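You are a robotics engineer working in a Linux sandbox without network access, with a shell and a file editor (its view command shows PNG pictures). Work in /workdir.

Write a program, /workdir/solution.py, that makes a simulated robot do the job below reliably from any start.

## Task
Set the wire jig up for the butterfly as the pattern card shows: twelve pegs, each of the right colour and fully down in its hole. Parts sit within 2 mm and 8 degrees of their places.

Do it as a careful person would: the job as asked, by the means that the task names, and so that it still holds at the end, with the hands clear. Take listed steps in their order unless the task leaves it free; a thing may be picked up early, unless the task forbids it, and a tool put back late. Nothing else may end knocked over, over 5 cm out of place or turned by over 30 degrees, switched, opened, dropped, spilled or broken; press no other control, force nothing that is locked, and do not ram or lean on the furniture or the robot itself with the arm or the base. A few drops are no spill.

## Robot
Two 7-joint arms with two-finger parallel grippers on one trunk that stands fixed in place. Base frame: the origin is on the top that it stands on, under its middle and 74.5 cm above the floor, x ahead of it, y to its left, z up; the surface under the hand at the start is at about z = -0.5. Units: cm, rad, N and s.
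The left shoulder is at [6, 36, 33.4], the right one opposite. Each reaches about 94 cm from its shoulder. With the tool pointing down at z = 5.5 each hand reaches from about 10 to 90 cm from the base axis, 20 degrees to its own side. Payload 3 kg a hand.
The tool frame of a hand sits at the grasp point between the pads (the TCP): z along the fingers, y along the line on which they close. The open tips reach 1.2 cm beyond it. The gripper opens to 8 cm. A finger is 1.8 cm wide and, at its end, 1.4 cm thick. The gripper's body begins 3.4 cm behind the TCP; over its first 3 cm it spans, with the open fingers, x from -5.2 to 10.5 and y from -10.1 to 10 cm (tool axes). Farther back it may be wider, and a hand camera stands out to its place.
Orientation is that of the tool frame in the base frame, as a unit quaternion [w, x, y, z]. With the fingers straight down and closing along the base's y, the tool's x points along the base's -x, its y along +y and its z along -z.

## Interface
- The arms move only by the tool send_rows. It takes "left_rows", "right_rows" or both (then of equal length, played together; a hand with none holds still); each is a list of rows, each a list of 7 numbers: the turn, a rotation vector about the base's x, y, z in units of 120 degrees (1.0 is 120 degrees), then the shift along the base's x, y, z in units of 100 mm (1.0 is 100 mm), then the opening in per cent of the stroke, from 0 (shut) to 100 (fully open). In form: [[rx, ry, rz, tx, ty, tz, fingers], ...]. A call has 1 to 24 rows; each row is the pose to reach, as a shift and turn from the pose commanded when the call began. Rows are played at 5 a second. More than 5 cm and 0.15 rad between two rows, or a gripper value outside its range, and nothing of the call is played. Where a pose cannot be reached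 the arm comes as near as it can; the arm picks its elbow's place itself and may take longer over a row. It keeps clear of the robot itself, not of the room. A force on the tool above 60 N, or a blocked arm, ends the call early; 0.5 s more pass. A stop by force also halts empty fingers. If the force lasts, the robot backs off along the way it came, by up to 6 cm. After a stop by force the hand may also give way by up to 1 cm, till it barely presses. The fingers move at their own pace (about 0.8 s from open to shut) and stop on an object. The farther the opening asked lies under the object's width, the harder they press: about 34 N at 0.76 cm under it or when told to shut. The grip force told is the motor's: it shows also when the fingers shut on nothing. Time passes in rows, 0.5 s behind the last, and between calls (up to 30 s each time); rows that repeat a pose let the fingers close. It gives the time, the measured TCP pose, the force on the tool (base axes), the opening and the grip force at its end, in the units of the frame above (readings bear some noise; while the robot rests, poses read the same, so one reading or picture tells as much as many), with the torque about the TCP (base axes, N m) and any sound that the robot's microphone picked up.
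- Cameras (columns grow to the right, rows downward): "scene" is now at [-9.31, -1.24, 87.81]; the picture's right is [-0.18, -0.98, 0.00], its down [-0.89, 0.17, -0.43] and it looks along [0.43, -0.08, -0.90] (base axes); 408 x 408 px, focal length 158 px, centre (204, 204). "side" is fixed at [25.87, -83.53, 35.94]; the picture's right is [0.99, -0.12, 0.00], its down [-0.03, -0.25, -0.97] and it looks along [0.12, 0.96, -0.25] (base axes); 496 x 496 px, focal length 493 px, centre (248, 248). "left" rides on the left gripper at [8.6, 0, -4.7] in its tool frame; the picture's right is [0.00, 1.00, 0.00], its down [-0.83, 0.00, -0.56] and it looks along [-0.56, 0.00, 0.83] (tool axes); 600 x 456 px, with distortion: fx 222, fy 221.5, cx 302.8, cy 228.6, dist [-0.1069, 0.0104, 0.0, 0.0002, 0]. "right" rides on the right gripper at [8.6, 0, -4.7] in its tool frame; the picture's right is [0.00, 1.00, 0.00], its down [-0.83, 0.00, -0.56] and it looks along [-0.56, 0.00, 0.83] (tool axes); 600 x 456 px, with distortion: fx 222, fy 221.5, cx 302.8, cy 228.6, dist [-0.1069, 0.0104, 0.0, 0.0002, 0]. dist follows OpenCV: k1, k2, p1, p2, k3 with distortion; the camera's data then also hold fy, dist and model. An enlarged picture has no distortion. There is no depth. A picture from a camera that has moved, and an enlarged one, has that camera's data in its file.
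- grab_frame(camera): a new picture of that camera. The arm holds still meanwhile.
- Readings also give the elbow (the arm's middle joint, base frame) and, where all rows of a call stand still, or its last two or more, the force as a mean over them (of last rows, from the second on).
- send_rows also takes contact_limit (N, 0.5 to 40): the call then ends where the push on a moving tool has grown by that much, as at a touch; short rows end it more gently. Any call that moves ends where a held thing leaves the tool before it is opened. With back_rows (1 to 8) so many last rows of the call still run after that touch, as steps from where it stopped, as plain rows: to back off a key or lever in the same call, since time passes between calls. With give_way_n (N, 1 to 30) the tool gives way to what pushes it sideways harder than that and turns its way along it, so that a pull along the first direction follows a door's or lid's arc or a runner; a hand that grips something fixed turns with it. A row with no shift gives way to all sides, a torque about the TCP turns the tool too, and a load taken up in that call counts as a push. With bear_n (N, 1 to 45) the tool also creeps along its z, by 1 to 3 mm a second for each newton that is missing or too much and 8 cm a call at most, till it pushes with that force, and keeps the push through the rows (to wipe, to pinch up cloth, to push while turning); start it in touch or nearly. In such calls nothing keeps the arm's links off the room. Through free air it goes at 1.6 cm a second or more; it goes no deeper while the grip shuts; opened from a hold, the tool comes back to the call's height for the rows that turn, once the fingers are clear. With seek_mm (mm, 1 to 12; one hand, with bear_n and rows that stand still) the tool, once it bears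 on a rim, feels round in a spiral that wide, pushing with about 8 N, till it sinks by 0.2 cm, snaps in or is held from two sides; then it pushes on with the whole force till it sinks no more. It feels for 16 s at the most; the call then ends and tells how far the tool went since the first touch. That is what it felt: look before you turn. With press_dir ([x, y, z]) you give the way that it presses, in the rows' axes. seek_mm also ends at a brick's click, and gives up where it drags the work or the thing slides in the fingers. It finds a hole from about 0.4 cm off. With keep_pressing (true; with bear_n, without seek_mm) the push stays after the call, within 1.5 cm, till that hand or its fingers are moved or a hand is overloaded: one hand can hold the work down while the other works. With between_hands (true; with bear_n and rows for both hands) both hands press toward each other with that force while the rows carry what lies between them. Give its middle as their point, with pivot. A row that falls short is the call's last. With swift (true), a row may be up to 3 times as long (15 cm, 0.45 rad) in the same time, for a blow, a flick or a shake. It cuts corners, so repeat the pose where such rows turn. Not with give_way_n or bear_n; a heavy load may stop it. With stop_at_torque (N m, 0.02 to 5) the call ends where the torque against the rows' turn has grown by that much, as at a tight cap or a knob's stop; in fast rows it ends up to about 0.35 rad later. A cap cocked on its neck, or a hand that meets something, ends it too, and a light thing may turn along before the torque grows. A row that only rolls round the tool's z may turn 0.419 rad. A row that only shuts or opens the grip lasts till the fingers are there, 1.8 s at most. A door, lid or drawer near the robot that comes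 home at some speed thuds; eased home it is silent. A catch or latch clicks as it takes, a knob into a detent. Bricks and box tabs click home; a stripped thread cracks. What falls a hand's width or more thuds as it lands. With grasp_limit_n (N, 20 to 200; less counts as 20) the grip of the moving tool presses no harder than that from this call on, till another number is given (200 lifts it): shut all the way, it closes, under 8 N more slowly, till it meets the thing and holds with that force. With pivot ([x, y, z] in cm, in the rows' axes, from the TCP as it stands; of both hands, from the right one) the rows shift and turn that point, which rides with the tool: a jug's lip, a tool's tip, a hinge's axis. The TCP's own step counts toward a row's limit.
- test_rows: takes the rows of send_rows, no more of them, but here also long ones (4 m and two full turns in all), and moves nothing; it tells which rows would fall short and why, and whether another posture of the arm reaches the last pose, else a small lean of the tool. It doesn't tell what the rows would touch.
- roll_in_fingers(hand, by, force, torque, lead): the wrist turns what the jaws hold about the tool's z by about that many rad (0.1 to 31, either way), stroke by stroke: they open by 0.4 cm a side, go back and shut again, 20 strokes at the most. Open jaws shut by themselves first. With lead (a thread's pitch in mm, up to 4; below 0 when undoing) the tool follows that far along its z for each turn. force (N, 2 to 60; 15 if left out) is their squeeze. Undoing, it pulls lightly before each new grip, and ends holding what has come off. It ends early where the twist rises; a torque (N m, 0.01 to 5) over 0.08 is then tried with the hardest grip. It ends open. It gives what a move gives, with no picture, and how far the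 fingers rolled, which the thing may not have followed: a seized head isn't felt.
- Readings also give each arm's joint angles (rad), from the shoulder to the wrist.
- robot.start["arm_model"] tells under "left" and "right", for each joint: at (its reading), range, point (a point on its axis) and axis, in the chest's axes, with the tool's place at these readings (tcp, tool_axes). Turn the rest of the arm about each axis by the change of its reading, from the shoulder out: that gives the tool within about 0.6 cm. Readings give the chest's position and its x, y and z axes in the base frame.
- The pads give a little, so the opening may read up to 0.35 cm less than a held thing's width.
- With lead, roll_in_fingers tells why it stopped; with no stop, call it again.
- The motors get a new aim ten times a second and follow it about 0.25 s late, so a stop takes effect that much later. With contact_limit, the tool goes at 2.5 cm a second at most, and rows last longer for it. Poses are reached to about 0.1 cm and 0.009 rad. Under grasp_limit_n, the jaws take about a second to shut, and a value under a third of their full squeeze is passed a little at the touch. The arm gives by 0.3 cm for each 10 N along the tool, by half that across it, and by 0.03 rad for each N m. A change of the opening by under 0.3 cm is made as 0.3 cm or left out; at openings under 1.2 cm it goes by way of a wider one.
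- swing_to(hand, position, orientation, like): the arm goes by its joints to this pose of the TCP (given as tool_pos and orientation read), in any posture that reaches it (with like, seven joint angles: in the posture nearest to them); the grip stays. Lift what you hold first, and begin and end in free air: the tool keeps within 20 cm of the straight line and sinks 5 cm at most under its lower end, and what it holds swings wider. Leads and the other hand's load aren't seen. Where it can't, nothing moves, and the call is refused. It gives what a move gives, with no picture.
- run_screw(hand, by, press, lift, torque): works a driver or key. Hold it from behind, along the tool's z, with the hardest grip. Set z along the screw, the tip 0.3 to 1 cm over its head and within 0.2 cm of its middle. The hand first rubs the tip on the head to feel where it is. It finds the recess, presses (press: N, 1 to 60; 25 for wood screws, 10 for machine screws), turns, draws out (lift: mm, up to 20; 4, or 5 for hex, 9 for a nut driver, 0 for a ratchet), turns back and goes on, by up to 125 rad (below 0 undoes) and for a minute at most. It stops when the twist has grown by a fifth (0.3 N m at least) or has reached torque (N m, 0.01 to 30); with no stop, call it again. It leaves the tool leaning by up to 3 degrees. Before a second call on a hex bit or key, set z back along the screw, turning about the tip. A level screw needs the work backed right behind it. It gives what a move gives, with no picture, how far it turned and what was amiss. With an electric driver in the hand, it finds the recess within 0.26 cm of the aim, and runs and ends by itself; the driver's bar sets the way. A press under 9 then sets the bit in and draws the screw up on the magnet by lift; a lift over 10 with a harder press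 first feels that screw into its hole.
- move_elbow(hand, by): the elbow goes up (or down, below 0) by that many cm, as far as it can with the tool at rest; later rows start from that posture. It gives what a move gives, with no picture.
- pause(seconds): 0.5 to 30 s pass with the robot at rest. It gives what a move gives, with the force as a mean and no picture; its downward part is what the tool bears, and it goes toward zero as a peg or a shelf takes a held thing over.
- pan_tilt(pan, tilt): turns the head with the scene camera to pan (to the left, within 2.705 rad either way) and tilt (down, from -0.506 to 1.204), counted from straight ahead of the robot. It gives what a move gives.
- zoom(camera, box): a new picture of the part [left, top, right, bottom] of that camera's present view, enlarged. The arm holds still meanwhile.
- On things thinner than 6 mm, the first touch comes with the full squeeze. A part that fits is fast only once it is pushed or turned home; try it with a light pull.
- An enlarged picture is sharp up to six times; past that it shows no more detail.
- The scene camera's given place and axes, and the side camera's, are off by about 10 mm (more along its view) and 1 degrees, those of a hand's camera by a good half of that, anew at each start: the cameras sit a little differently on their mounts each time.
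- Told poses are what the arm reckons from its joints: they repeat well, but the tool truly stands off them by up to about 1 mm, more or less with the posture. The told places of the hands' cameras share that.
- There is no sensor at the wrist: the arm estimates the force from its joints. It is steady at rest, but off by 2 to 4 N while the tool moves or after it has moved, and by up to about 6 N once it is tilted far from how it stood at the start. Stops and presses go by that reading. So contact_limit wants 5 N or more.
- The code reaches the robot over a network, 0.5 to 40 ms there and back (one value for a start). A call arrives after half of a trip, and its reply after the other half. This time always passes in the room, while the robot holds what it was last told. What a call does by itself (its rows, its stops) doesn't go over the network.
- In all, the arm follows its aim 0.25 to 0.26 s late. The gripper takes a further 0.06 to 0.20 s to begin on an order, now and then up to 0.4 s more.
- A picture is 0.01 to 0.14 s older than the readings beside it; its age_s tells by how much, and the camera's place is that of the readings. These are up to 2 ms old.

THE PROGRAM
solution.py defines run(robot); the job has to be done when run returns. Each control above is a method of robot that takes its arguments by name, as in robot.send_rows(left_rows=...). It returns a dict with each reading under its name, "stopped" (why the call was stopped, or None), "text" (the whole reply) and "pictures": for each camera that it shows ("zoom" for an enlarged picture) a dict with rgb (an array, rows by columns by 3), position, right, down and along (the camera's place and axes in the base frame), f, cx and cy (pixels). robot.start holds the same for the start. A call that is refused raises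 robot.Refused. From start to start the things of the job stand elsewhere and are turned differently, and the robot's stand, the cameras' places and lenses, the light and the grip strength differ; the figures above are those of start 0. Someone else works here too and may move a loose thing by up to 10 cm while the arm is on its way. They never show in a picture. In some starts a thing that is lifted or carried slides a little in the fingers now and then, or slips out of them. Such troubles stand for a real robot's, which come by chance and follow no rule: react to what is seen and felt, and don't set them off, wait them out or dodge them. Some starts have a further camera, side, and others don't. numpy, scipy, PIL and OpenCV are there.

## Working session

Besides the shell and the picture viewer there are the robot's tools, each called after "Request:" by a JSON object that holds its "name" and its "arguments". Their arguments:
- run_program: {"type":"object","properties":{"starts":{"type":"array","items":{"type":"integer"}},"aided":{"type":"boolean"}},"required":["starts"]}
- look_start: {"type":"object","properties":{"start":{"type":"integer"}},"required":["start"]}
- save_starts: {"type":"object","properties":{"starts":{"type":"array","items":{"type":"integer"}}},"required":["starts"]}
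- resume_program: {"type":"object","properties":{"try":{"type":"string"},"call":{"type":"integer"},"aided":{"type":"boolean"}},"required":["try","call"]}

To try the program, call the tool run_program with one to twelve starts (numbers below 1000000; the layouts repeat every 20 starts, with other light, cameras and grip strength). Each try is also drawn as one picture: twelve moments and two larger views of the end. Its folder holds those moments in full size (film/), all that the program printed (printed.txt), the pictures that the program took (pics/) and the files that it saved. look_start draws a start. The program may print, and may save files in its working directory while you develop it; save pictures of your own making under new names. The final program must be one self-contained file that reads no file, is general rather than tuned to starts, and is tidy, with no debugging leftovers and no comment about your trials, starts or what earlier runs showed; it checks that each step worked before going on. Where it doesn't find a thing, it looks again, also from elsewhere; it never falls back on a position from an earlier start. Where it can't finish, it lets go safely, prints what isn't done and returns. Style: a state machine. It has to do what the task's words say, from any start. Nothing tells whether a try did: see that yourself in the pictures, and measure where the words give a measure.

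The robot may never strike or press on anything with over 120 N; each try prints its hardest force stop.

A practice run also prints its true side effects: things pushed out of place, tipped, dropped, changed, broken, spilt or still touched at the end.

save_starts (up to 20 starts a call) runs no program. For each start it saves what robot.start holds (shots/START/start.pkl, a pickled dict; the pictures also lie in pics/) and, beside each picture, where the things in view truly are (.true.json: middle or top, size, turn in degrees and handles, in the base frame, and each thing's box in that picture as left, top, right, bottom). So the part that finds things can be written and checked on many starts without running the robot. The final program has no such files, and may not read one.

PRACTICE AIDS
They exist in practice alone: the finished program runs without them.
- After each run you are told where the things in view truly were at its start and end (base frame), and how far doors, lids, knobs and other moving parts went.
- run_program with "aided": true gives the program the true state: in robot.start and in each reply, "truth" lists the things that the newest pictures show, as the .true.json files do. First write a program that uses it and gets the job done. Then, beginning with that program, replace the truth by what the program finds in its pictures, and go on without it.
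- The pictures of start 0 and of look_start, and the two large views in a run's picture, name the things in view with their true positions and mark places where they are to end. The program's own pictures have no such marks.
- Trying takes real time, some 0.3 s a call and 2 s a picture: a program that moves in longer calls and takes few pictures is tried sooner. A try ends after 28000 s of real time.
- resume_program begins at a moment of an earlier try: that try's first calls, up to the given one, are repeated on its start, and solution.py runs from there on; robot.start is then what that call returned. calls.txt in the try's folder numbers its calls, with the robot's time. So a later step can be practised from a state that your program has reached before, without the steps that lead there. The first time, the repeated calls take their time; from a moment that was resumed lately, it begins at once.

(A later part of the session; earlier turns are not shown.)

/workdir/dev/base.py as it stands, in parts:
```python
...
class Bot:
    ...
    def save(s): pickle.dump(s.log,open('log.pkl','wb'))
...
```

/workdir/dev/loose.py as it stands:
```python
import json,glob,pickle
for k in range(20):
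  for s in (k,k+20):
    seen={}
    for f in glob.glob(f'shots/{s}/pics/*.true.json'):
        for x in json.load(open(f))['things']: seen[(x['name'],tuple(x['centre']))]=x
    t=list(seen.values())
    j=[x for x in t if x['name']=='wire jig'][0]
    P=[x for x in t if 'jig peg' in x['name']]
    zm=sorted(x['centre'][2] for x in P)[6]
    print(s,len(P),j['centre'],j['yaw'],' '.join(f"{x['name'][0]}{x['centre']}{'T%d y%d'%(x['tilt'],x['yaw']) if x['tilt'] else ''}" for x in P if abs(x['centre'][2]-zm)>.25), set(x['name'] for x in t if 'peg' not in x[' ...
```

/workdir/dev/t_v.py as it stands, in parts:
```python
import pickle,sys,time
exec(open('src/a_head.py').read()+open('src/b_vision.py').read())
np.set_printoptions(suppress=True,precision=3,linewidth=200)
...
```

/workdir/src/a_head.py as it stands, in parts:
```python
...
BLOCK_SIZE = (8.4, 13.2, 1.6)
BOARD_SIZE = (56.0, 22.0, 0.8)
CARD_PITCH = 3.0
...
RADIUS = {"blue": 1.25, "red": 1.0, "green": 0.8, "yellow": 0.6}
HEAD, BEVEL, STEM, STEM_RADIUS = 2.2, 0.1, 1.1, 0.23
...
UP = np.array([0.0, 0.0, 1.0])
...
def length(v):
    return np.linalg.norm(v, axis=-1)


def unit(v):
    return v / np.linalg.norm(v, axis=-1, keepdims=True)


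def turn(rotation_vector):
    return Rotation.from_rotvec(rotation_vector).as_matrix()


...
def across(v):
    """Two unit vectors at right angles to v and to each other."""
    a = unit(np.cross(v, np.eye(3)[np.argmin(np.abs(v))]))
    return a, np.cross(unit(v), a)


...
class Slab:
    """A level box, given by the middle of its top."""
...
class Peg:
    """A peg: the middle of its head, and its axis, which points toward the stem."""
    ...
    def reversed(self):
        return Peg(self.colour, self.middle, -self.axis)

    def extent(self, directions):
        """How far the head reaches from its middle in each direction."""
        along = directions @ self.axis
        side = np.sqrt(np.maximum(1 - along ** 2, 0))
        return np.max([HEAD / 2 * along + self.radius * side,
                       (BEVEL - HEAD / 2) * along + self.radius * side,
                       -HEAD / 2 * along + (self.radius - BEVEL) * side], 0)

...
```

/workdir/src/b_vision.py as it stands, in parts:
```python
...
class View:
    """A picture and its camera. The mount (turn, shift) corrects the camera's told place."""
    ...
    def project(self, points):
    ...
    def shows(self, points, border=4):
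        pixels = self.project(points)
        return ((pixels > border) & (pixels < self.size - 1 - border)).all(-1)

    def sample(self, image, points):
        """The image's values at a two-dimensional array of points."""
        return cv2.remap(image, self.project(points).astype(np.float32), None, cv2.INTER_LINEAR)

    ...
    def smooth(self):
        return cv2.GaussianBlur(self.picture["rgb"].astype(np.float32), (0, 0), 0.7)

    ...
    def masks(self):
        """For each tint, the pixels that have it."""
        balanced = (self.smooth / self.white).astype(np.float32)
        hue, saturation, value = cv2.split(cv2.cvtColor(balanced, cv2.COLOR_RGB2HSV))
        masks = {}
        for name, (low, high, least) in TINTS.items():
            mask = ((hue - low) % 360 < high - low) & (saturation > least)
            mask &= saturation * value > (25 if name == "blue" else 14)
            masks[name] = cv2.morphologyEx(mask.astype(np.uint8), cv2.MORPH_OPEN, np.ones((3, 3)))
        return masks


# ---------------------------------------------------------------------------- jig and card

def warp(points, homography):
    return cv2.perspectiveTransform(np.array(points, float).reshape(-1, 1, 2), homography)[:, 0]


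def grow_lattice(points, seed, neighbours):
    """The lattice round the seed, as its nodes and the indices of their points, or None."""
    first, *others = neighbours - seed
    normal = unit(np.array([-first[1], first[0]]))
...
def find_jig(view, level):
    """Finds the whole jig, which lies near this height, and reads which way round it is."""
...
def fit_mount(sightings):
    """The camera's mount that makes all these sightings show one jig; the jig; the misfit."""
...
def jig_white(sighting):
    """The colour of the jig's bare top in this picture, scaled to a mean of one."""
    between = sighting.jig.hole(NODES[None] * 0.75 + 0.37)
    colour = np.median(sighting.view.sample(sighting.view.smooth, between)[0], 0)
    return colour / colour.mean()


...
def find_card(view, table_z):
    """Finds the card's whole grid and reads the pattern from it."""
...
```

View /workdir/v/a.png

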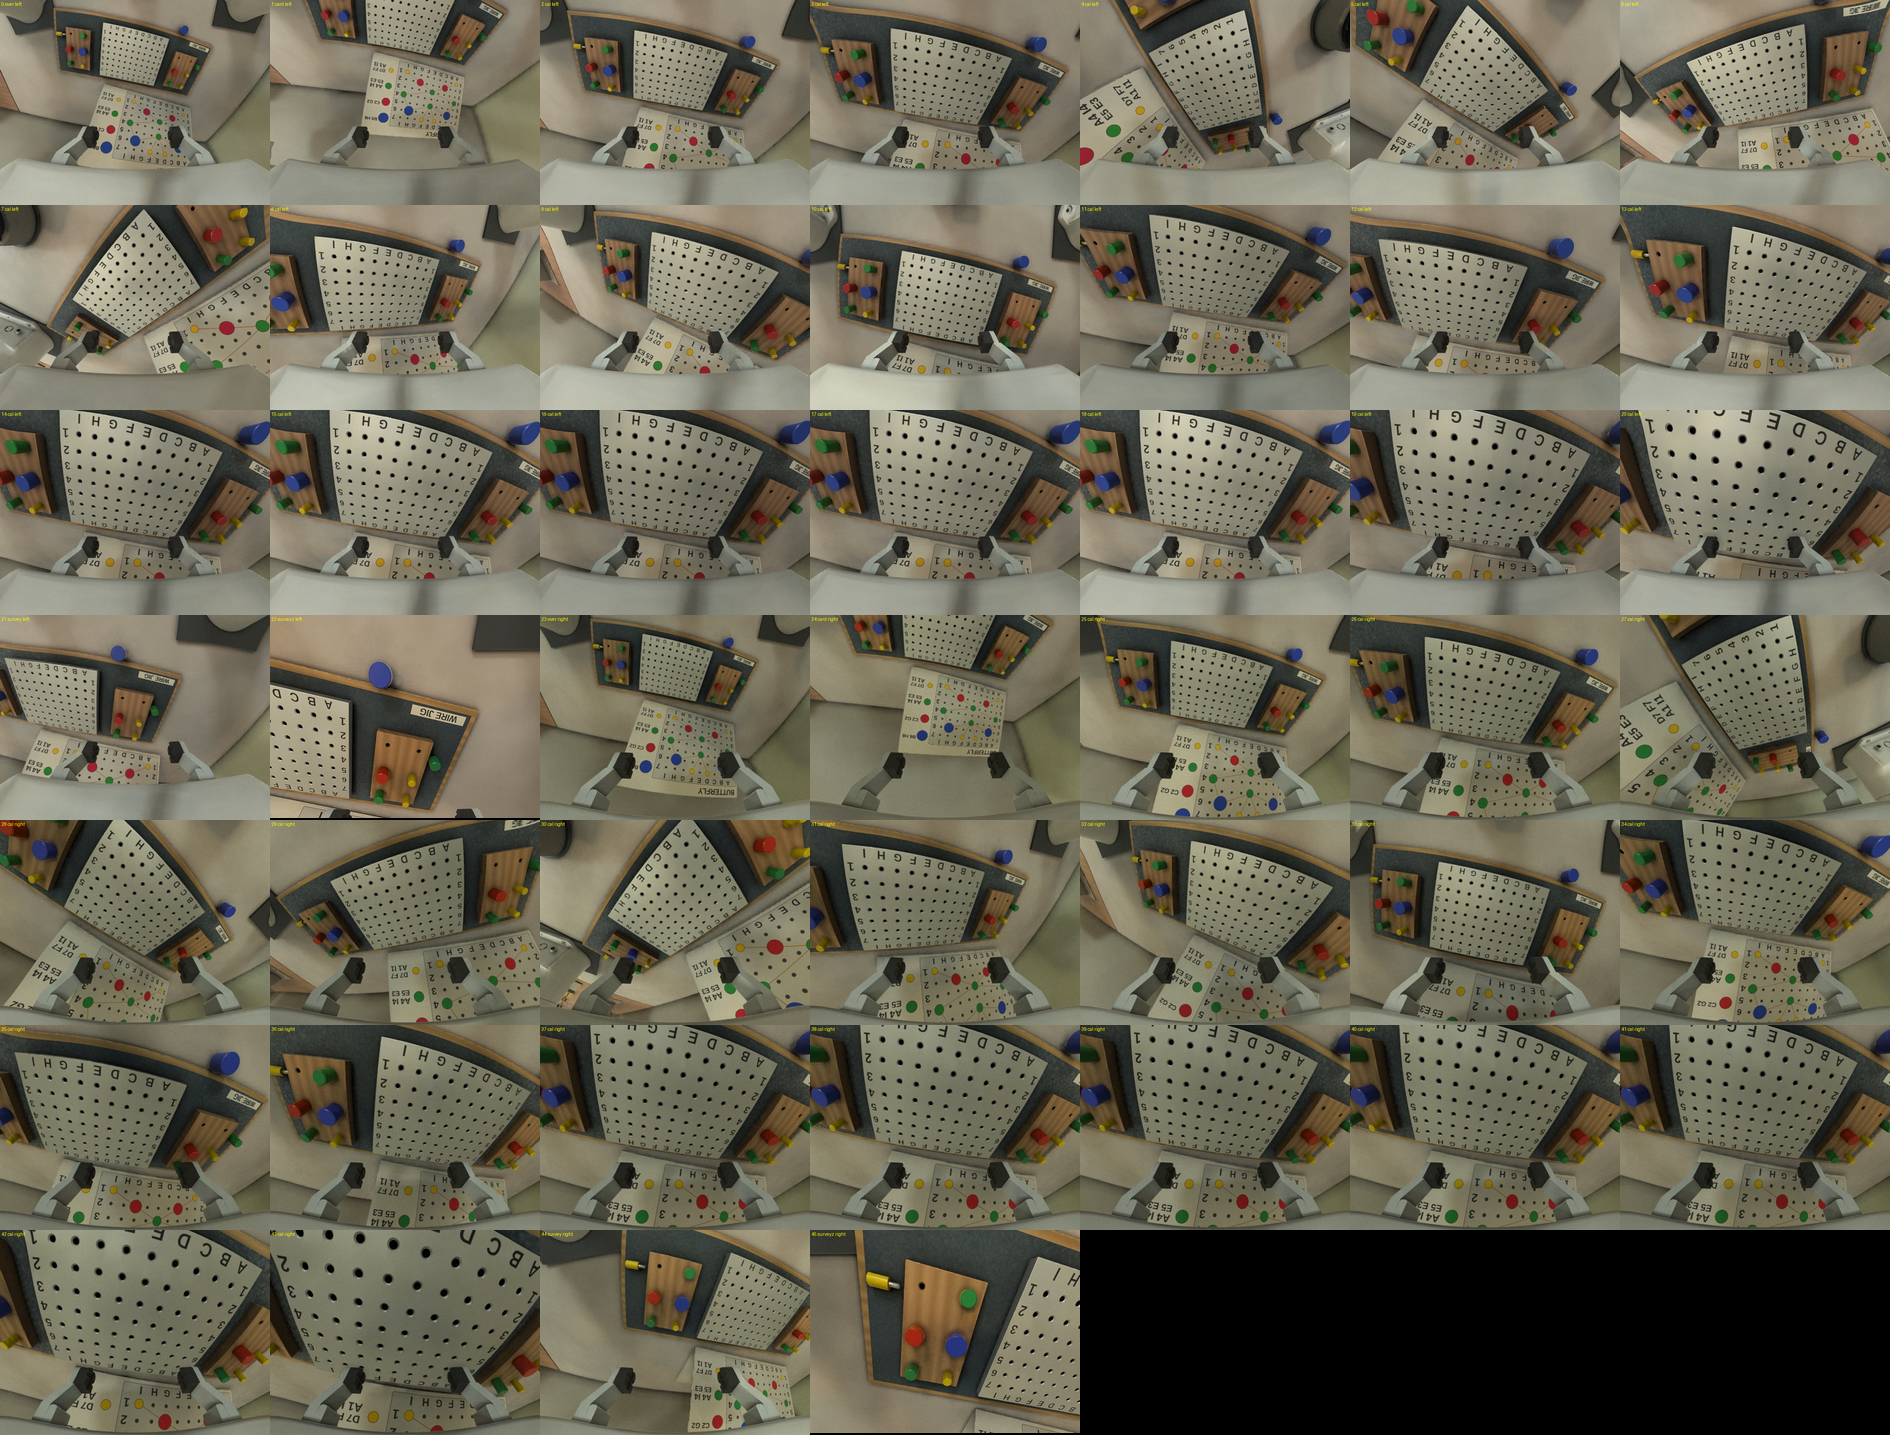

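```bash
cd /workdir && df -h . | tail -1 && python3 - <<'E'
import pickle
L=pickle.load(open('runs/005_start8/log.pkl','rb'))
for tag,rep,cmd in L:
    if tag=='touch': print(rep['text']); print(rep.keys()); break
for tag,rep,cmd in L:
    if tag=='over left':
        for t in rep['truth']: print(t)
        print({k:v for k,v in rep['pictures']['left'].items() if k!='rgb'})
for tag,rep,cmd in L:
    if tag=='move': print(rep['left_tool_pos'],rep['left_orientation'],rep['left_joint angles'], len(rep.get('truth',[])))
    if tag=='survey left': break
E
python3 dev/loose.py | awk 'NR%2==1'
```

```text
/dev/vda        252G  1.7G   80G   3% /
time: 40.6
left_tool_pos: [30.16, -1.2, 3.31]
left_orientation: [0.0, 0.001, 1.0, 0.003]
left_ft_force: [0.3, -0.4, 1.1]
left_wrist_torque: [0.03, -0.1, 0.01]
left_width: 2.41
left_grip_force: 0.0
left_joint angles: [0.517, 0.419, 0.372, 2.517, -0.581, 0.281, 1.421]
left_elbow: [21.8, 23.59, 59.09]
right_tool_pos: [35.98, -37.96, 33.98]
right_orientation: [-0.001, 0.0, 1.0, 0.0]
right_ft_force: [-0.6, -0.3, 0.4]
right_wrist_torque: [0.02, -0.2, -0.04]
right_width: 7.99
right_grip_force: 0.2
right_joint angles: [-0.094, -0.82, 0.026, 2.763, 0.021, 1.201, -0.086]
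right_elbow: [-11.4, -34.09, 61.0]
left joints allow a turn about the tool's z of: [5.411, -1.92]
chest position: [0.02, -0.01, 33.39]
chest axes: [[1.0, 0.0, 0.0], [0.0, 1.0, 0.0], [0.0, 0.0, 1.0]]
head pan, tilt: [-0.145, 1.175]
stopped in row 9 (left hand): the force on the tool changed by as much as was asked; the commanded pose now lies on the row's line, as far along as the tool got
dict_keys(['stopped', 'text', 'time', 'left_tool_pos', 'left_orientation', 'left_ft_force', 'left_wrist_torque', 'left_width', 'left_grip_force', 'left_joint angles', 'left_elbow', 'right_tool_pos', 'right_orientation', 'right_ft_force', 'right_wrist_torque', 'right_width', 'right_grip_force', 'right_joint angles', 'right_elbow', "left joints allow a turn about the tool's z of", 'chest position', 'chest axes', 'head pan, tilt', 'stopped in row 9 (left hand)', 'truth', 'pictures'])
{'name': 'wire jig', 'centre': [27.1, -1.2, 1.2], 'size': [21.0, 17.0, 1.8], 'yaw': -103.0, 'tilt': 0, 'foot_top_z': [0.3, 2.1]}
{'name': 'blue jig peg', 'centre': [18.3, 15.3, 1.1], 'size': [2.5, 2.5, 3.3], 'yaw': 140.0, 'tilt': 0, 'foot_top_z': [-0.5, 2.8]}
{'name': 'blue jig peg', 'centre': [24.4, -17.1, 2.4], 'size': [2.5, 2.5, 3.3], 'yaw': -103.0, 'tilt': 0, 'foot_top_z': [0.8, 4.1]}
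{'name': 'red jig peg', 'centre': [31.6, 14.3, 2.4], 'size': [2.0, 2.0, 3.3], 'yaw': -103.0, 'tilt': 0, 'foot_top_z': [0.8, 4.1]}
{'name': 'red jig peg', 'centre': [23.4, -21.8, 2.4], 'size': [2.0, 2.0, 3.3], 'yaw': -103.0, 'tilt': 0, 'foot_top_z': [0.8, 4.1]}
{'name': 'green jig peg', 'centre': [36.3, 13.2, 2.4], 'size': [1.6, 1.6, 3.3], 'yaw': -103.0, 'tilt': 0, 'foot_top_z': [0.8, 4.1]}
{'name': 'green jig peg', 'centre': [28.0, -22.8, 2.4], 'size': [1.6, 1.6, 3.3], 'yaw': -103.0, 'tilt': 0, 'foot_top_z': [0.8, 4.1]}
{'name': 'green jig peg', 'centre': [29.8, 22.5, 1.9], 'size': [1.6, 1.6, 3.3], 'yaw': -109.0, 'tilt': 0, 'foot_top_z': [0.3, 3.6]}
{'name': 'green jig peg', 'centre': [19.8, -16.0, 2.4], 'size': [1.6, 1.6, 3.3], 'yaw': -103.0, 'tilt': 0, 'foot_top_z': [0.8, 4.1]}
{'name': 'yellow jig peg', 'centre': [37.4, 17.9, 2.4], 'size': [1.2, 1.2, 3.3], 'yaw': -103.0, 'tilt': 0, 'foot_top_z': [0.8, 4.1]}
{'name': 'yellow jig peg', 'centre': [18.3, -24.9, 0.9], 'size': [1.2, 1.2, 3.3], 'yaw': -12.0, 'tilt': 90, 'foot_top_z': [0.0, 1.7]}
{'name': 'yellow jig peg', 'centre': [32.7, 19.0, 2.4], 'size': [1.2, 1.2, 3.3], 'yaw': -103.0, 'tilt': 0, 'foot_top_z': [0.8, 4.1]}
{'name': 'yellow jig peg', 'centre': [29.1, -18.1, 2.4], 'size': [1.2, 1.2, 3.3], 'yaw': -103.0, 'tilt': 0, 'foot_top_z': [0.8, 4.1]}
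{'name': 'wire jig board', 'centre': [27.1, -1.2, -0.1], 'size': [56.0, 22.0, 0.8], 'yaw': -103.0, 'tilt': 0, 'foot_top_z': [-0.5, 0.3]}
{'name': 'pattern card', 'centre': [53.2, 4.2, 12.7], 'size': [42.0, 19.3, 26.5], 'yaw': -108.0, 'tilt': 0, 'foot_top_z': [-0.5, 26.0]}
{'name': 'peg block', 'centre': [32.2, 16.6, 1.1], 'size': [8.4, 13.2, 1.6], 'yaw': -103.0, 'tilt': 0, 'foot_top_z': [0.3, 1.9]}
{'position': array([21.36, -0.09, 36.75]), 'right': array([-1.e-03,  1.e+00, -1.e-04]), 'down': array([0.8265, 0.0009, 0.563 ]), 'along': array([ 5.630e-01,  5.000e-04, -8.265e-01]), 'f': 222.0, 'cx': 302.8, 'cy': 228.6, 'fy': 221.5, 'dist': array([-0.1069,  0.0104,  0.    ,  0.0002,  0.    ]), 'model': 'radial', 'age_s': 0.046}
[55.17, 23.55, 35.99] [0.0, -0.001, 1.0, 0.0] [0.147, -0.141, 0.098, 2.159, 0.016, 1.122, 0.237] 16
[35.91, 38.02, 34.04] [0.002, 0.0, 1.0, -0.001] [0.023, -0.831, -0.082, 2.768, -0.063, 1.199, -0.009] 16
[36.05, 37.98, 33.93] [0.0, 0.0, 1.0, 0.0] [0.023, -0.82, -0.08, 2.763, -0.063, 1.199, -0.007] 15
[36.05, 37.97, 33.93] [0.0, 0.0, 1.0, 0.0] [0.023, -0.82, -0.08, 2.763, -0.063, 1.199, -0.007] 14
[29.97, -0.03, 32.03] [0.0, -0.001, 1.0, 0.001] [0.326, -0.408, 0.62, 2.45, 0.269, 1.047, 0.77] 16
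[27.16, -1.23, 31.98] [0.224, 0.0, 0.975, -0.002] [0.309, -0.646, 0.852, 2.632, 0.106, 0.749, 1.031] 16
[27.1, -1.21, 20.0] [0.001, 0.002, 1.0, -0.001] [0.278, -0.195, 0.799, 2.613, 0.225, 0.675, 0.888] 16
[27.1, -1.18, 13.99] [0.001, 0.002, 1.0, -0.002] [0.206, 0.024, 0.841, 2.642, -0.04, 0.48, 1.08] 16
[27.11, -1.2, 13.99] [-0.001, -0.479, 0.878, 0.001] [0.25, 0.026, 0.798, 2.637, -0.037, 0.489, 2.08] 16
[27.12, -1.2, 13.96] [-0.001, -0.245, 0.969, 0.001] [0.243, 0.028, 0.806, 2.637, -0.04, 0.489, 1.578] 16
[27.13, -1.25, 13.98] [0.0, 0.247, 0.969, 0.002] [0.225, 0.03, 0.822, 2.635, -0.051, 0.489, 0.593] 16
[27.1, -1.22, 13.96] [0.0, 0.48, 0.877, 0.002] [0.215, 0.03, 0.833, 2.637, -0.052, 0.487, 0.093] 16
[27.06, -1.24, 14.02] [-0.002, -0.001, 0.984, 0.179] [0.38, 0.194, 0.723, 2.395, -0.344, 0.962, 1.365] 16
[27.1, -1.24, 13.99] [0.002, 0.0, 0.985, -0.172] [0.339, 0.01, 0.822, 2.731, 0.983, 0.15, 0.202] 16
[29.12, -1.27, 13.95] [-0.176, 0.0, 0.984, 0.004] [0.262, 0.162, 0.667, 2.449, 0.248, 0.803, 0.738] 16
[27.11, -1.21, 14.01] [0.099, -0.001, 0.995, 0.003] [0.401, 0.007, 0.653, 2.676, -0.471, 0.407, 1.485] 16
[27.04, 4.77, 9.98] [0.0, 0.001, 1.0, 0.001] [0.333, 0.04, 0.625, 2.798, -0.08, 0.314, 1.035] 16
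[27.14, -7.23, 9.92] [0.001, 0.0, 1.0, 0.003] [0.476, 0.305, 0.59, 2.447, -0.384, 0.475, 1.391] 16
[30.12, -1.19, 9.97] [0.0, 0.001, 1.0, 0.003] [0.346, 0.211, 0.6, 2.576, -0.311, 0.414, 1.22] 16
[30.11, -1.22, 9.96] [0.0, 0.001, 1.0, 0.003] [0.346, 0.213, 0.599, 2.574, -0.312, 0.414, 1.222] 16
[30.2, -1.22, 9.95] [0.0, 0.001, 1.0, 0.003] [0.346, 0.215, 0.599, 2.573, -0.312, 0.415, 1.22] 16
[30.2, -1.23, 9.96] [0.0, 0.001, 1.0, 0.003] [0.346, 0.213, 0.599, 2.573, -0.312, 0.415, 1.22] 16
[30.2, -1.23, 9.96] [0.0, 0.001, 1.0, 0.003] [0.346, 0.213, 0.599, 2.573, -0.312, 0.415, 1.22] 16
[30.16, -1.14, 6.99] [0.0, 0.001, 1.0, 0.003] [0.414, 0.307, 0.501, 2.555, -0.449, 0.353, 1.319] 16
[30.23, -1.16, 4.97] [0.0, 0.001, 1.0, 0.003] [0.468, 0.37, 0.431, 2.534, -0.527, 0.314, 1.377] 16
[30.23, -1.17, 4.96] [0.0, 0.001, 1.0, 0.003] [0.468, 0.37, 0.429, 2.534, -0.527, 0.314, 1.377] 16
[27.11, -1.14, 16.02] [0.0, 0.001, 1.0, 0.003] [0.319, -0.051, 0.744, 2.634, 0.059, 0.552, 1.011] 16
[27.16, 17.89, 16.01] [-0.001, 0.001, 1.0, 0.002] [-0.003, -0.723, 0.981, 3.033, 0.88, 0.789, 0.127] 16
0 12 [27.4, -2.2, 1.2] -103.0 b[22.2, 16.0, 1.9] set()
1 12 [32.9, -0.6, 1.7] -91.0 b[25.5, 13.5, 2.4] g[30.3, 23.2, 2.4] y[29.3, -24.6, 2.4] set()
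2 12 [31.4, -2.5, 1.6] -79.0 b[20.8, 9.6, 2.3] set()
3 12 [29.4, 2.4, 1.2] -173.0 b[20.6, 17.1, 1.6]T90 y103 set()
4 12 [30.6, 0.9, 1.3] -91.0 b[23.8, 15.5, 2.1] set()
5 12 [25.4, 7.7, 1.6] -87.0 b[16.8, 22.5, 2.0]T90 y93 set()
6 12 [26.2, -0.7, 1.5] -87.0 b[17.6, 13.7, 2.3] set()
7 12 [26.8, 1.8, 0.7] -175.0 b[16.9, 16.1, 1.5] y[35.5, 21.6, 1.5] set()
8 11 [27.1, -1.2, 1.2] -103.0 g[29.8, 22.5, 1.9] y[18.3, -24.9, 0.9]T90 y-12 set()
9 12 [33.9, -6.5, 1.2] -92.0 b[28.3, 6.1, 1.5]T90 y-6 set()
10 12 [27.6, 1.4, 0.9] -76.0 b[14.1, 17.3, 1.7] set()
11 12 [29.3, 4.5, 1.3] -83.0 b[18.3, 17.7, 2.0] g[24.1, 28.4, 2.0] set()
12 12 [26.8, 0.9, 0.9] -76.0 b[13.2, 14.6, 1.7] g[17.8, 22.9, 1.7] set()
13 11 [27.6, 1.8, 1.0] -23.0 b[18.7, 21.3, 1.7] set()
14 12 [26.1, 3.1, 0.9] -172.0 b[18.7, 20.1, 1.7] r[29.3, 15.3, 1.0]T90 y175 set()
15 12 [29.3, 0.5, 0.8] -79.0 b[16.4, 14.8, 1.5] set()
16 12 [29.7, -2.7, 1.1] -97.0 g[29.7, 22.7, 0.9]T90 y-8 set()
17 12 [28.4, -1.9, 0.8] -5.0 b[22.0, 16.3, 1.6] set()
18 12 [27.9, 2.4, 1.4] -102.0 b[23.2, 21.3, 2.2] set()
19 12 [27.5, 11.4, 1.7] 83.0 y[37.1, 30.2, 2.4] set()
```

```bash
cd /workdir && python3 - <<'E'
s=open('src/b_vision.py').read()
s=s.replace('''            masks[name] = cv2.morphologyEx(mask.astype(np.uint8), cv2.MORPH_OPEN, np.ones((3, 3)))
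        return masks
''','''            masks[name] = cv2.morphologyEx(mask.astype(np.uint8), cv2.MORPH_OPEN, np.ones((3, 3)))
        return masks

    @cached_property
    def patches(self):
        """For each peg colour, the rays round the edge of every sizeable patch of it."""
        least = (0.02 * self.lens[0, 0]) ** 2
        patches = {}
        for colour in RADIUS:
            edges, _ = cv2.findContours(self.masks[colour], cv2.RETR_EXTERNAL, cv2.CHAIN_APPROX_NONE)
            patches[colour] = [self.rays(edge) for edge in edges if cv2.contourArea(edge) > least]
        return patches
''')
open('src/b_vision.py','w').write(s)
E
cat > src/c_pegs.py <<'E'
# ---------------------------------------------------------------------------- pegs and board

FAN = np.array([(np.cos(a), np.sin(a)) for a in np.arange(48) * np.pi / 24])
SHIFTS, TURNS = np.eye(6)[:3], np.eye(6)[3:]


def outline(view, peg, slack):
    """Planes through the camera that touch the peg's colour within slack of where it should be.

    Each row holds a plane's normal, its offset and how far it may be off.
    """
    distance = length(peg.middle - view.place)
    sight, pixel = (peg.middle - view.place) / distance, distance / view.lens[0, 0]
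    directions = FAN @ across(sight)
    normals = unit(directions - np.outer(peg.extent(directions), sight) / distance)
    rays = np.vstack([np.zeros((0, 3)), *view.patches[peg.colour]])
    rays = rays[rays @ sight > np.cos(3 / distance)]
    reach = distance * (rays / (rays @ sight)[:, None]) @ directions.T
    excess = (reach - peg.extent(normals)).max(1)
    reach, excess = reach[excess < slack + 2 * pixel], excess[excess < slack + 2 * pixel]
    if len(reach) < 10:
        return np.zeros((0, 5))
    normals = unit(directions - np.outer(reach.max(0), sight) / distance)
    normals = normals[excess[reach.argmax(0)] < slack]
    return np.column_stack([normals, normals @ view.place, [0.015 + pixel / 2] * len(normals)])


def overhang(peg, planes):
    """How far the peg's head stands out beyond each plane, in that plane's tolerances."""
    normals, offsets, tolerances = planes[:, :3], planes[:, 3], planes[:, 4]
    return (normals @ peg.middle + peg.extent(normals) - offsets) / tolerances


def agreement(view, peg):
    """The share of the peg's outline that the picture bears out."""
    return np.sum(np.abs(overhang(peg, outline(view, peg, 0.25))) < 2.5) / len(FAN)


def fit_peg(views, guess, freedoms):
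    """Fits the peg to its outlines. Freedoms are the shifts and turns it may take, to scale."""
    def build(x):
        shift, rotation = np.split(x @ freedoms, 2)
        return Peg(guess.colour, guess.middle + shift, turn(rotation) @ guess.axis)

    x = np.zeros(len(freedoms))
    for slack in (0.7, 0.2):
        planes = np.vstack([outline(view, build(x), slack) for view in views])
        x = least_squares(lambda x: np.r_[overhang(build(x), planes), x], x, loss="cauchy",
                          f_scale=1.5, xtol=1e-4, ftol=1e-4).x
    return build(x)


def stem_contrast(view, peg):
    """How clearly the picture shows a rod where the peg's stem would be."""
    sideways = unit(np.cross(peg.axis, peg.shoulder - view.place))
    along, aside = np.meshgrid(np.linspace(0.15, 0.9, 9), np.linspace(-0.42, 0.42, 15), indexing="ij")
    points = peg.shoulder + along[..., None] * peg.axis + aside[..., None] * sideways
    colours = np.log(view.sample(view.smooth, points) + 15)
    rod, flanks = colours[:, 4:-4, None], colours[:, None, [0, -1]]
    contrast = length(rod - flanks).min(2).mean(1)
    sight_lines = points[:, 7, None] + np.outer(np.arange(0.3, 4, 0.2), unit(view.place - peg.tip))
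    clear = (peg.distance(sight_lines).min(1) > 0.03) & view.shows(points[:, 7])
    return np.percentile(contrast[clear], 30) if clear.sum() >= 4 else 0.0


def measure_peg(views, guess):
    """Fits a peg in whatever way it lies. Gives None unless two of the views bear it out."""
    level = [(*direction, 0) for direction in FAN[:24:6]]
    fits = [fit_peg(views, Peg(guess.colour, guess.middle, axis), np.vstack([SHIFTS, TURNS]))
            for axis in (guess.axis, *level)]
    planes = np.vstack([outline(view, fits[0], 0.7) for view in views])
    peg = min(fits, key=lambda fit: np.log1p(overhang(fit, planes) ** 2).sum())
    if abs(peg.axis[2]) > 0.99:
        peg = Peg(peg.colour, peg.middle)
    elif abs(peg.axis[2]) < 0.08:
        peg = Peg(peg.colour, peg.middle, peg.axis * (1, 1, 0))
    upper = peg if peg.axis[2] > 0 else peg.reversed()
    seen, rival = (np.mean([stem_contrast(view, way) for view in views])
                   for way in (upper, upper.reversed()))
    peg = upper if seen > rival + 0.4 * upper.axis[2] else upper.reversed()
    peg = fit_peg(views, peg, SHIFTS)
    peg.dbg = (seen, rival)
    return peg if sum(agreement(view, peg) > 0.5 for view in views) >= 2 else None


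def crossings(views, colour):
    """Where the lines of sight to patches of this colour from two places meet, with both lines."""
    lines = [(view.place, unit(patch.mean(0))) for view in views for patch in view.patches[colour]]
    for (a, ray_a), (b, ray_b) in itertools.combinations(lines, 2):
        if length(a - b) > 5 and ray_a @ ray_b < 0.99:
            s, t = np.linalg.lstsq(np.column_stack([ray_a, -ray_b]), b - a, rcond=None)[0]
            if min(s, t) > 12 and length(a + s * ray_a - b - t * ray_b) < 0.5:
                yield (a + s * ray_a + b + t * ray_b) / 2, [(a, ray_a), (b, ray_b)]


def find_pegs(views, possible):
    """All pegs that the views show at places that are possible."""
    pegs = []
    for colour in RADIUS:
        def votes(crossing):
            return sum(int(view.sample(view.masks[colour], crossing[0][None, None])[0, 0])
                       for view in views)

        found = []
        candidates = [crossing for crossing in crossings(views, colour) if possible(crossing[0])]
        for point, lines in sorted(candidates, key=votes, reverse=True):
            if any(length(np.cross(peg.middle - eye, ray)) < peg.radius
                   for peg in found for eye, ray in lines):
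                continue
            peg = measure_peg([view for view in views if view.shows(point, 12)], Peg(colour, point))
            if peg and all(other.distance(peg.middle) > 0 for other in found):
                found.append(peg)
        pegs += found
    return pegs


def find_board(views, jig):
    """The board under the jig and the two wooden blocks on it, found by the blocks' tops."""
    cell, top_z = 0.25, jig.board_z + BLOCK_SIZE[2]
    flat = np.stack(np.meshgrid(np.arange(-150, 151), np.arange(-80, 81), 0), -1)[:, :, 0] * cell
    outside = Slab([BLOCK_OFFSET, 0, 0], 0, BLOCK_SIZE).outside(np.abs(flat[48:-48, 54:-54]))
    template = np.select([outside < 0, outside < 1.25], [0.5, -1]).astype(np.float32)
    woodiness = [view.masks["wood"] * view.smooth[..., 0] for view in views]
    square = np.stack(np.meshgrid(np.arange(-170, 171), np.arange(-170, 171), 0), -1)[:, :, 0] * cell
    origin = np.array([*jig.top[:2], top_z])
    plan = np.mean([view.sample(wood, origin + square) for view, wood in zip(views, woodiness)], 0)
    matches = []
    for yaw in np.radians(np.arange(0, 180, 0.5)):
        points = flat @ turn(yaw * UP).T
        turned = cv2.remap(plan, (points[..., :2] / cell + 170).astype(np.float32), None, cv2.INTER_LINEAR)
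        _, score, _, (x, y) = cv2.minMaxLoc(cv2.matchTemplate(turned, template, cv2.TM_CCORR))
        matches.append((score, yaw, origin + points[y + 32, x + 96]))
    _, yaw, middle = max(matches, key=lambda match: match[0])
    board = Slab(middle - BLOCK_SIZE[2] * UP, yaw, BOARD_SIZE)
    return [board] + [Slab(middle + side * BLOCK_OFFSET * board.axes[:, 0], yaw, BLOCK_SIZE)
                      for side in (-1, 1)]


E
sed -i 's/^BOARD_SIZE = /BLOCK_OFFSET = 18.5\nBOARD_SIZE = /' src/a_head.py
cat > dev/t_p.py <<'E'
import pickle,sys,time
exec(open('src/a_head.py').read()+open('src/b_vision.py').read()+open('src/c_pegs.py').read())
np.set_printoptions(suppress=True,precision=2,linewidth=200)
for run in sys.argv[1:]:
  L=pickle.load(open(run+'/log.pkl','rb'))
  T=[r for t,r,c in L if t=='over left'][0]['truth']
  for h in('left','right'):
    P=[rep['pictures'][h] for tag,rep,cmd in L if tag=='cal '+h]
    S=[find_jig(View(P[i],np.zeros(6),np.ones(3)),2.0) for i in (0,2,5,6,9)]
    m,jig,e=fit_mount([s for s in S if s]); w=jig_white(S[0])
    card=find_card(View([rep['pictures'][h] for tag,rep,cmd in L if tag=='card '+h][0],m,w),jig.table_z)
    V=[View(P[i],m,w) for i in (0,1,6,7)]+[View([rep['pictures'][h] for tag,rep,cmd in L if tag=='survey '+h][0],m,w)]
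    t=time.time()
    pegs=find_pegs(V,lambda p: 0.2<p[2]-jig.table_z<6 and card.distance(p)>0.5)
    print(run,h,len(pegs),round(time.time()-t,1))
    for p in pegs:
        c=p.middle+p.axis*STEM/2
        tt=min([t for t in T if t['name']==p.colour+' jig peg'],key=lambda t:length(c-t['centre']))
        print('  ',p.colour,c,c-tt['centre'],p.axis,tt['tilt'],tt['yaw'],np.array([agreement(v,p) for v in V]),np.array(p.dbg))
    t=time.time();B=find_board(V,jig); print([(b.top,np.degrees(b.yaw)) for b in B],[(t['centre'],t['yaw']) for t in T if 'bo' in t['name'] or 'block' in t['name']],round(time.time()-t,1))
E
python3 dev/t_p.py runs/005_start8 runs/005_start9
```

```text
runs/005_start8 left 12 0.8
   blue [ 24.58 -17.63   2.31] [ 0.18 -0.53 -0.09] [ 0.11 -0.41 -0.91] 0 -103.0 [1.   0.98 0.98 0.98 0.25] [0. 0.]
   blue [18.21 15.6   0.99] [-0.09  0.3  -0.11] [-0.04  0.33 -0.94] 0 140.0 [0.98 0.92 0.94 0.38 0.58] [0. 0.]
   red [31.68 14.39  2.47] [0.08 0.09 0.07] [ 0.12  0.13 -0.98] 0 -103.0 [1.   1.   0.98 1.   0.77] [0. 0.]
   red [ 23.37 -22.53   2.37] [-0.03 -0.73 -0.03] [-0.01 -0.49 -0.87] 0 -103.0 [0.98 0.92 0.   0.96 0.  ] [0. 0.]
   green [36.49 13.34  2.45] [0.19 0.14 0.05] [ 0.21  0.15 -0.97] 0 -103.0 [1.   1.   0.94 1.   0.81] [0. 0.]
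   green [29.94 22.99  2.47] [0.14 0.49 0.57] [ 0.48  0.86 -0.19] 0 -109.0 [1.   1.   1.   0.   0.29] [0.01 0.  ]
   green [ 19.77 -16.44   2.3 ] [-0.03 -0.44 -0.1 ] [-0.01 -0.2  -0.98] 0 -103.0 [1.   1.   0.71 1.   0.  ] [0. 0.]
   green [ 28.28 -23.58   2.28] [ 0.28 -0.78 -0.12] [ 0.1  -0.36 -0.93] 0 -103.0 [1.  1.  0.4 1.  0. ] [0. 0.]
   yellow [37.32 17.89  2.44] [-0.08 -0.01  0.04] [ 0.  0. -1.] 0 -103.0 [1. 1. 1. 1. 1.] [0.03 0.  ]
   yellow [32.63 18.95  2.46] [-0.07 -0.05  0.06] [ 0.  0. -1.] 0 -103.0 [1. 1. 1. 1. 1.] [0.01 0.  ]
   yellow [ 29.23 -18.38   2.32] [ 0.13 -0.28 -0.08] [ 0.  0. -1.] 0 -103.0 [1. 1. 1. 1. 1.] [0.   0.01]
   yellow [ 18.11 -26.25   0.71] [-0.19 -1.35 -0.19] [-0.08 -0.93 -0.37] 90 -12.0 [1. 1. 0. 1. 0.] [0. 0.]
[(array([27.75, -1.39,  0.32]), np.float64(77.5)), (array([ 23.75, -19.46,   1.92]), np.float64(77.5)), (array([31.75, 16.67,  1.92]), np.float64(77.5))] [([27.1, -1.2, -0.1], -103.0), ([32.2, 16.6, 1.1], -103.0)] 0.7
runs/005_start8 right 12 0.9
   blue [ 24.46 -17.6    2.46] [ 0.06 -0.5   0.06] [ 0.1  -0.48 -0.87] 0 -103.0 [0.98 0.98 0.67 0.96 0.38] [0. 0.]
   blue [18.26 15.6   1.05] [-0.04  0.3  -0.05] [-0.06  0.39 -0.92] 0 140.0 [0.98 0.98 0.9  0.   0.  ] [0. 0.]
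   red [32.4  15.12  2.27] [ 0.8   0.82 -0.13] [ 0.44  0.56 -0.7 ] 0 -103.0 [0.79 0.75 0.81 0.81 0.71] [0. 0.]
   red [ 23.6  -22.91   2.64] [ 0.2  -1.11  0.24] [ 0.17 -0.73 -0.66] 0 -103.0 [0.65 0.65 0.   0.58 0.4 ] [0. 0.]
   green [36.51 13.26  2.55] [0.21 0.06 0.15] [ 0.24  0.22 -0.95] 0 -103.0 [1.   1.   1.   1.   0.88] [0. 0.]
   green [ 28.08 -23.07   2.56] [ 0.08 -0.27  0.16] [ 0.08 -0.16 -0.98] 0 -103.0 [0.88 0.88 0.   0.83 0.92] [0. 0.]
   green [ 19.71 -16.26   2.45] [-0.09 -0.26  0.05] [-0.02 -0.16 -0.99] 0 -103.0 [1.   1.   0.   1.   0.65] [0. 0.]
   green [29.85 22.44  2.86] [ 0.05 -0.06  0.96] [ 0.44  0.88 -0.18] 0 -109.0 [1. 1. 1. 0. 0.] [0. 0.]
   yellow [37.29 17.67  2.56] [-0.11 -0.23  0.16] [ 0.  0. -1.] 0 -103.0 [1. 1. 1. 1. 1.] [0.02 0.01]
   yellow [32.57 18.67  2.64] [-0.13 -0.33  0.24] [ 0.  0. -1.] 0 -103.0 [1.   1.   1.   1.   0.48] [0.05 0.  ]
   yellow [ 29.02 -18.19   2.56] [-0.08 -0.09  0.16] [ 0.  0. -1.] 0 -103.0 [1. 1. 1. 1. 1.] [0. 0.]
   yellow [ 18.03 -26.02   0.84] [-0.27 -1.12 -0.06] [-0.11 -0.94 -0.32] 90 -12.0 [1.   0.92 0.   1.   0.73] [0. 0.]
[(array([27.76, -1.46,  0.32]), np.float64(77.0)), (array([ 23.6 , -19.48,   1.92]), np.float64(77.0)), (array([31.92, 16.57,  1.92]), np.float64(77.0))] [([27.1, -1.2, -0.1], -103.0), ([32.2, 16.6, 1.1], -103.0)] 0.7
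runs/005_start9 left 12 0.8
   blue [28.22  6.04  1.61] [-0.08 -0.06  0.11] [ 0.07  0.64 -0.76] 90 -6.0 [0.81 0.79 0.85 0.79 0.48] [0.01 0.  ]
   blue [ 32.9  -22.75   2.6 ] [ 0.2  -0.65  0.1 ] [ 0.27 -0.67 -0.69] 0 -91.0 [0.9  0.75 0.44 0.88 0.  ] [0. 0.]
   red [33.35 10.44  2.42] [ 0.25  0.34 -0.08] [ 0.13  0.28 -0.95] 0 -91.0 [1.   1.   1.   0.71 0.65] [0. 0.]
   red [ 32.89 -27.75   2.32] [ 0.19 -0.85 -0.18] [ 0.19 -0.56 -0.81] 0 -91.0 [1. 1. 0. 1. 0.] [0. 0.]
   green [38.29 10.35  2.46] [ 0.39  0.35 -0.04] [ 0.22  0.27 -0.94] 0 -91.0 [1.   1.   0.96 1.   0.56] [0. 0.]
   green [28.58 15.28  2.45] [ 0.18  0.38 -0.05] [ 0.12  0.19 -0.98] 0 -91.0 [0.92 0.9  0.83 0.   1.  ] [0. 0.]
   green [ 38.12 -28.27   2.15] [ 0.62 -1.27 -0.35] [ 0.31 -0.58 -0.75] 0 -91.0 [0.73 1.   0.   0.92 0.  ] [0. 0.]
   green [ 27.9  -22.29   2.49] [ 0.   -0.19 -0.01] [ 0.04 -0.33 -0.94] 0 -91.0 [0.98 0.96 0.   1.   0.  ] [0. 0.]
   yellow [ 37.74 -22.55   2.32] [ 0.24 -0.35 -0.18] [ 0.19 -0.22 -0.96] 0 -91.0 [1.  1.  1.  1.  0.4] [0. 0.]
   yellow [38.12 14.94  2.47] [ 0.12  0.14 -0.03] [ 0.11  0.12 -0.99] 0 -91.0 [1. 1. 1. 0. 1.] [0. 0.]
   yellow [33.29 14.96  2.47] [ 0.09  0.06 -0.03] [ 0.  0. -1.] 0 -91.0 [1. 1. 1. 0. 1.] [0.01 0.  ]
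   yellow [ 27.79 -26.73   2.66] [-0.11  0.17  0.16] [ 0.04 -0.33 -0.94] 0 -91.0 [1. 1. 0. 1. 0.] [0. 0.]
[(array([32.67, -5.98,  0.34]), np.float64(89.0)), (array([ 32.35, -24.48,   1.94]), np.float64(89.0)), (array([32.99, 12.52,  1.94]), np.float64(89.0))] [([31.9, -6.0, -0.1], -91.0), ([33.1, 12.5, 1.1], -91.0), ([32.7, -24.5, 1.1], -91.0)] 0.7
runs/005_start9 right 12 0.8
   blue [ 32.96 -22.53   2.77] [ 0.26 -0.43  0.27] [ 0.28 -0.6  -0.75] 0 -91.0 [0.77 0.9  0.92 0.81 0.38] [0. 0.]
   blue [28.3   6.09  0.52] [ 0.   -0.01 -0.98] [-0.01 -0.94 -0.33] 90 -6.0 [1.   0.79 0.62 0.98 0.  ] [0.1  0.07]
   red [ 32.98 -27.49   2.64] [ 0.28 -0.59  0.14] [ 0.22 -0.56 -0.8 ] 0 -91.0 [1.   0.85 0.   0.96 0.54] [0. 0.]
   red [33.19 10.45  2.56] [0.09 0.35 0.06] [ 0.11  0.29 -0.95] 0 -91.0 [1.   1.   1.   0.83 0.  ] [0. 0.]
   green [ 37.93 -27.56   2.71] [ 0.43 -0.56  0.21] [ 0.32 -0.55 -0.77] 0 -91.0 [0.98 0.98 0.58 0.88 0.5 ] [0. 0.]
   green [38.08 10.38  2.61] [0.18 0.38 0.11] [ 0.16  0.25 -0.95] 0 -91.0 [1.   1.   1.   1.   0.85] [0. 0.]
   green [ 27.99 -22.34   2.47] [ 0.09 -0.24 -0.03] [ 0.02 -0.28 -0.96] 0 -91.0 [0.98 0.98 0.38 0.96 0.56] [0. 0.]
   green [28.38 15.57  2.41] [-0.02  0.67 -0.09] [ 0.02  0.28 -0.96] 0 -91.0 [1. 1. 1. 0. 0.] [0. 0.]
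   yellow [ 37.7  -22.27   2.53] [ 0.2  -0.07  0.03] [ 0.17 -0.16 -0.97] 0 -91.0 [1.   1.   1.   1.   0.71] [0. 0.]
   yellow [ 27.94 -27.02   2.51] [ 0.04 -0.12  0.01] [ 0.03 -0.25 -0.97] 0 -91.0 [1.   1.   0.   0.98 0.75] [0. 0.]
   yellow [37.93 14.94  2.71] [-0.07  0.14  0.21] [ 0.16  0.28 -0.95] 0 -91.0 [1.   1.   1.   0.56 0.  ] [0. 0.]
   yellow [33.11 14.98  2.72] [-0.09  0.08  0.22] [ 0.08  0.27 -0.96] 0 -91.0 [1. 1. 1. 0. 0.] [0. 0.]
[(array([32.64, -5.96,  0.45]), np.float64(90.0)), (array([ 32.64, -24.46,   2.05]), np.float64(90.0)), (array([32.64, 12.54,  2.05]), np.float64(90.0))] [([31.9, -6.0, -0.1], -91.0), ([33.1, 12.5, 1.1], -91.0), ([32.7, -24.5, 1.1], -91.0)] 0.8
```

```bash
cd /workdir && cat > dev/show.py <<'E'
from PIL import Image
def overlay(v,scale=3,box=None,pegs=()):
    im=cv2.resize(v.picture['rgb'],None,fx=scale,fy=scale,interpolation=cv2.INTER_CUBIC)
    im=np.clip(im.astype(float)*1.3,0,255).astype(np.uint8)
    for c,col in dict(blue=(0,255,255),red=(255,0,255),green=(255,255,255),yellow=(0,0,255)).items():
        m=cv2.resize(v.masks[c],None,fx=scale,fy=scale,interpolation=cv2.INTER_NEAREST)
        cv2.drawContours(im,cv2.findContours(m,cv2.RETR_LIST,cv2.CHAIN_APPROX_NONE)[0],-1,col,1)
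    for p in pegs:
        ring=FAN@across(p.axis)
        for pts in (np.vstack([p.crown+ring*(p.radius-BEVEL),p.crown+p.axis*BEVEL+ring*p.radius,p.shoulder+ring*p.radius]),np.vstack([p.shoulder+ring*STEM_RADIUS,p.tip+ring*STEM_RADIUS])):
            h=cv2.convexHull(((v.project(pts)+0.5)*scale).astype(np.int32)); cv2.polylines(im,[h],True,(0,255,0),1)
    if box: im=im[box[1]*scale:box[3]*scale,box[0]*scale:box[2]*scale]
    return im
def tile(ims,nc,out='v/a.png'):
    h=max(i.shape[0] for i in ims);w=max(i.shape[1] for i in ims)
    W=np.zeros((h*((len(ims)+nc-1)//nc),w*nc,3),np.uint8)
    for k,i in enumerate(ims): W[k//nc*h:k//nc*h+i.shape[0],k%nc*w:k%nc*w+i.shape[1]]=i
    Image.fromarray(W).save(out)
E
cat >> dev/t_p.py <<'E'
    exec(open('dev/show.py').read()); tile([overlay(v,3,(0,20,600,280),pegs) for v in V[:2]],1,f'v/{h}.png')
E
python3 dev/t_p.py runs/005_start8 >/dev/null
```

```text
(no output)
```

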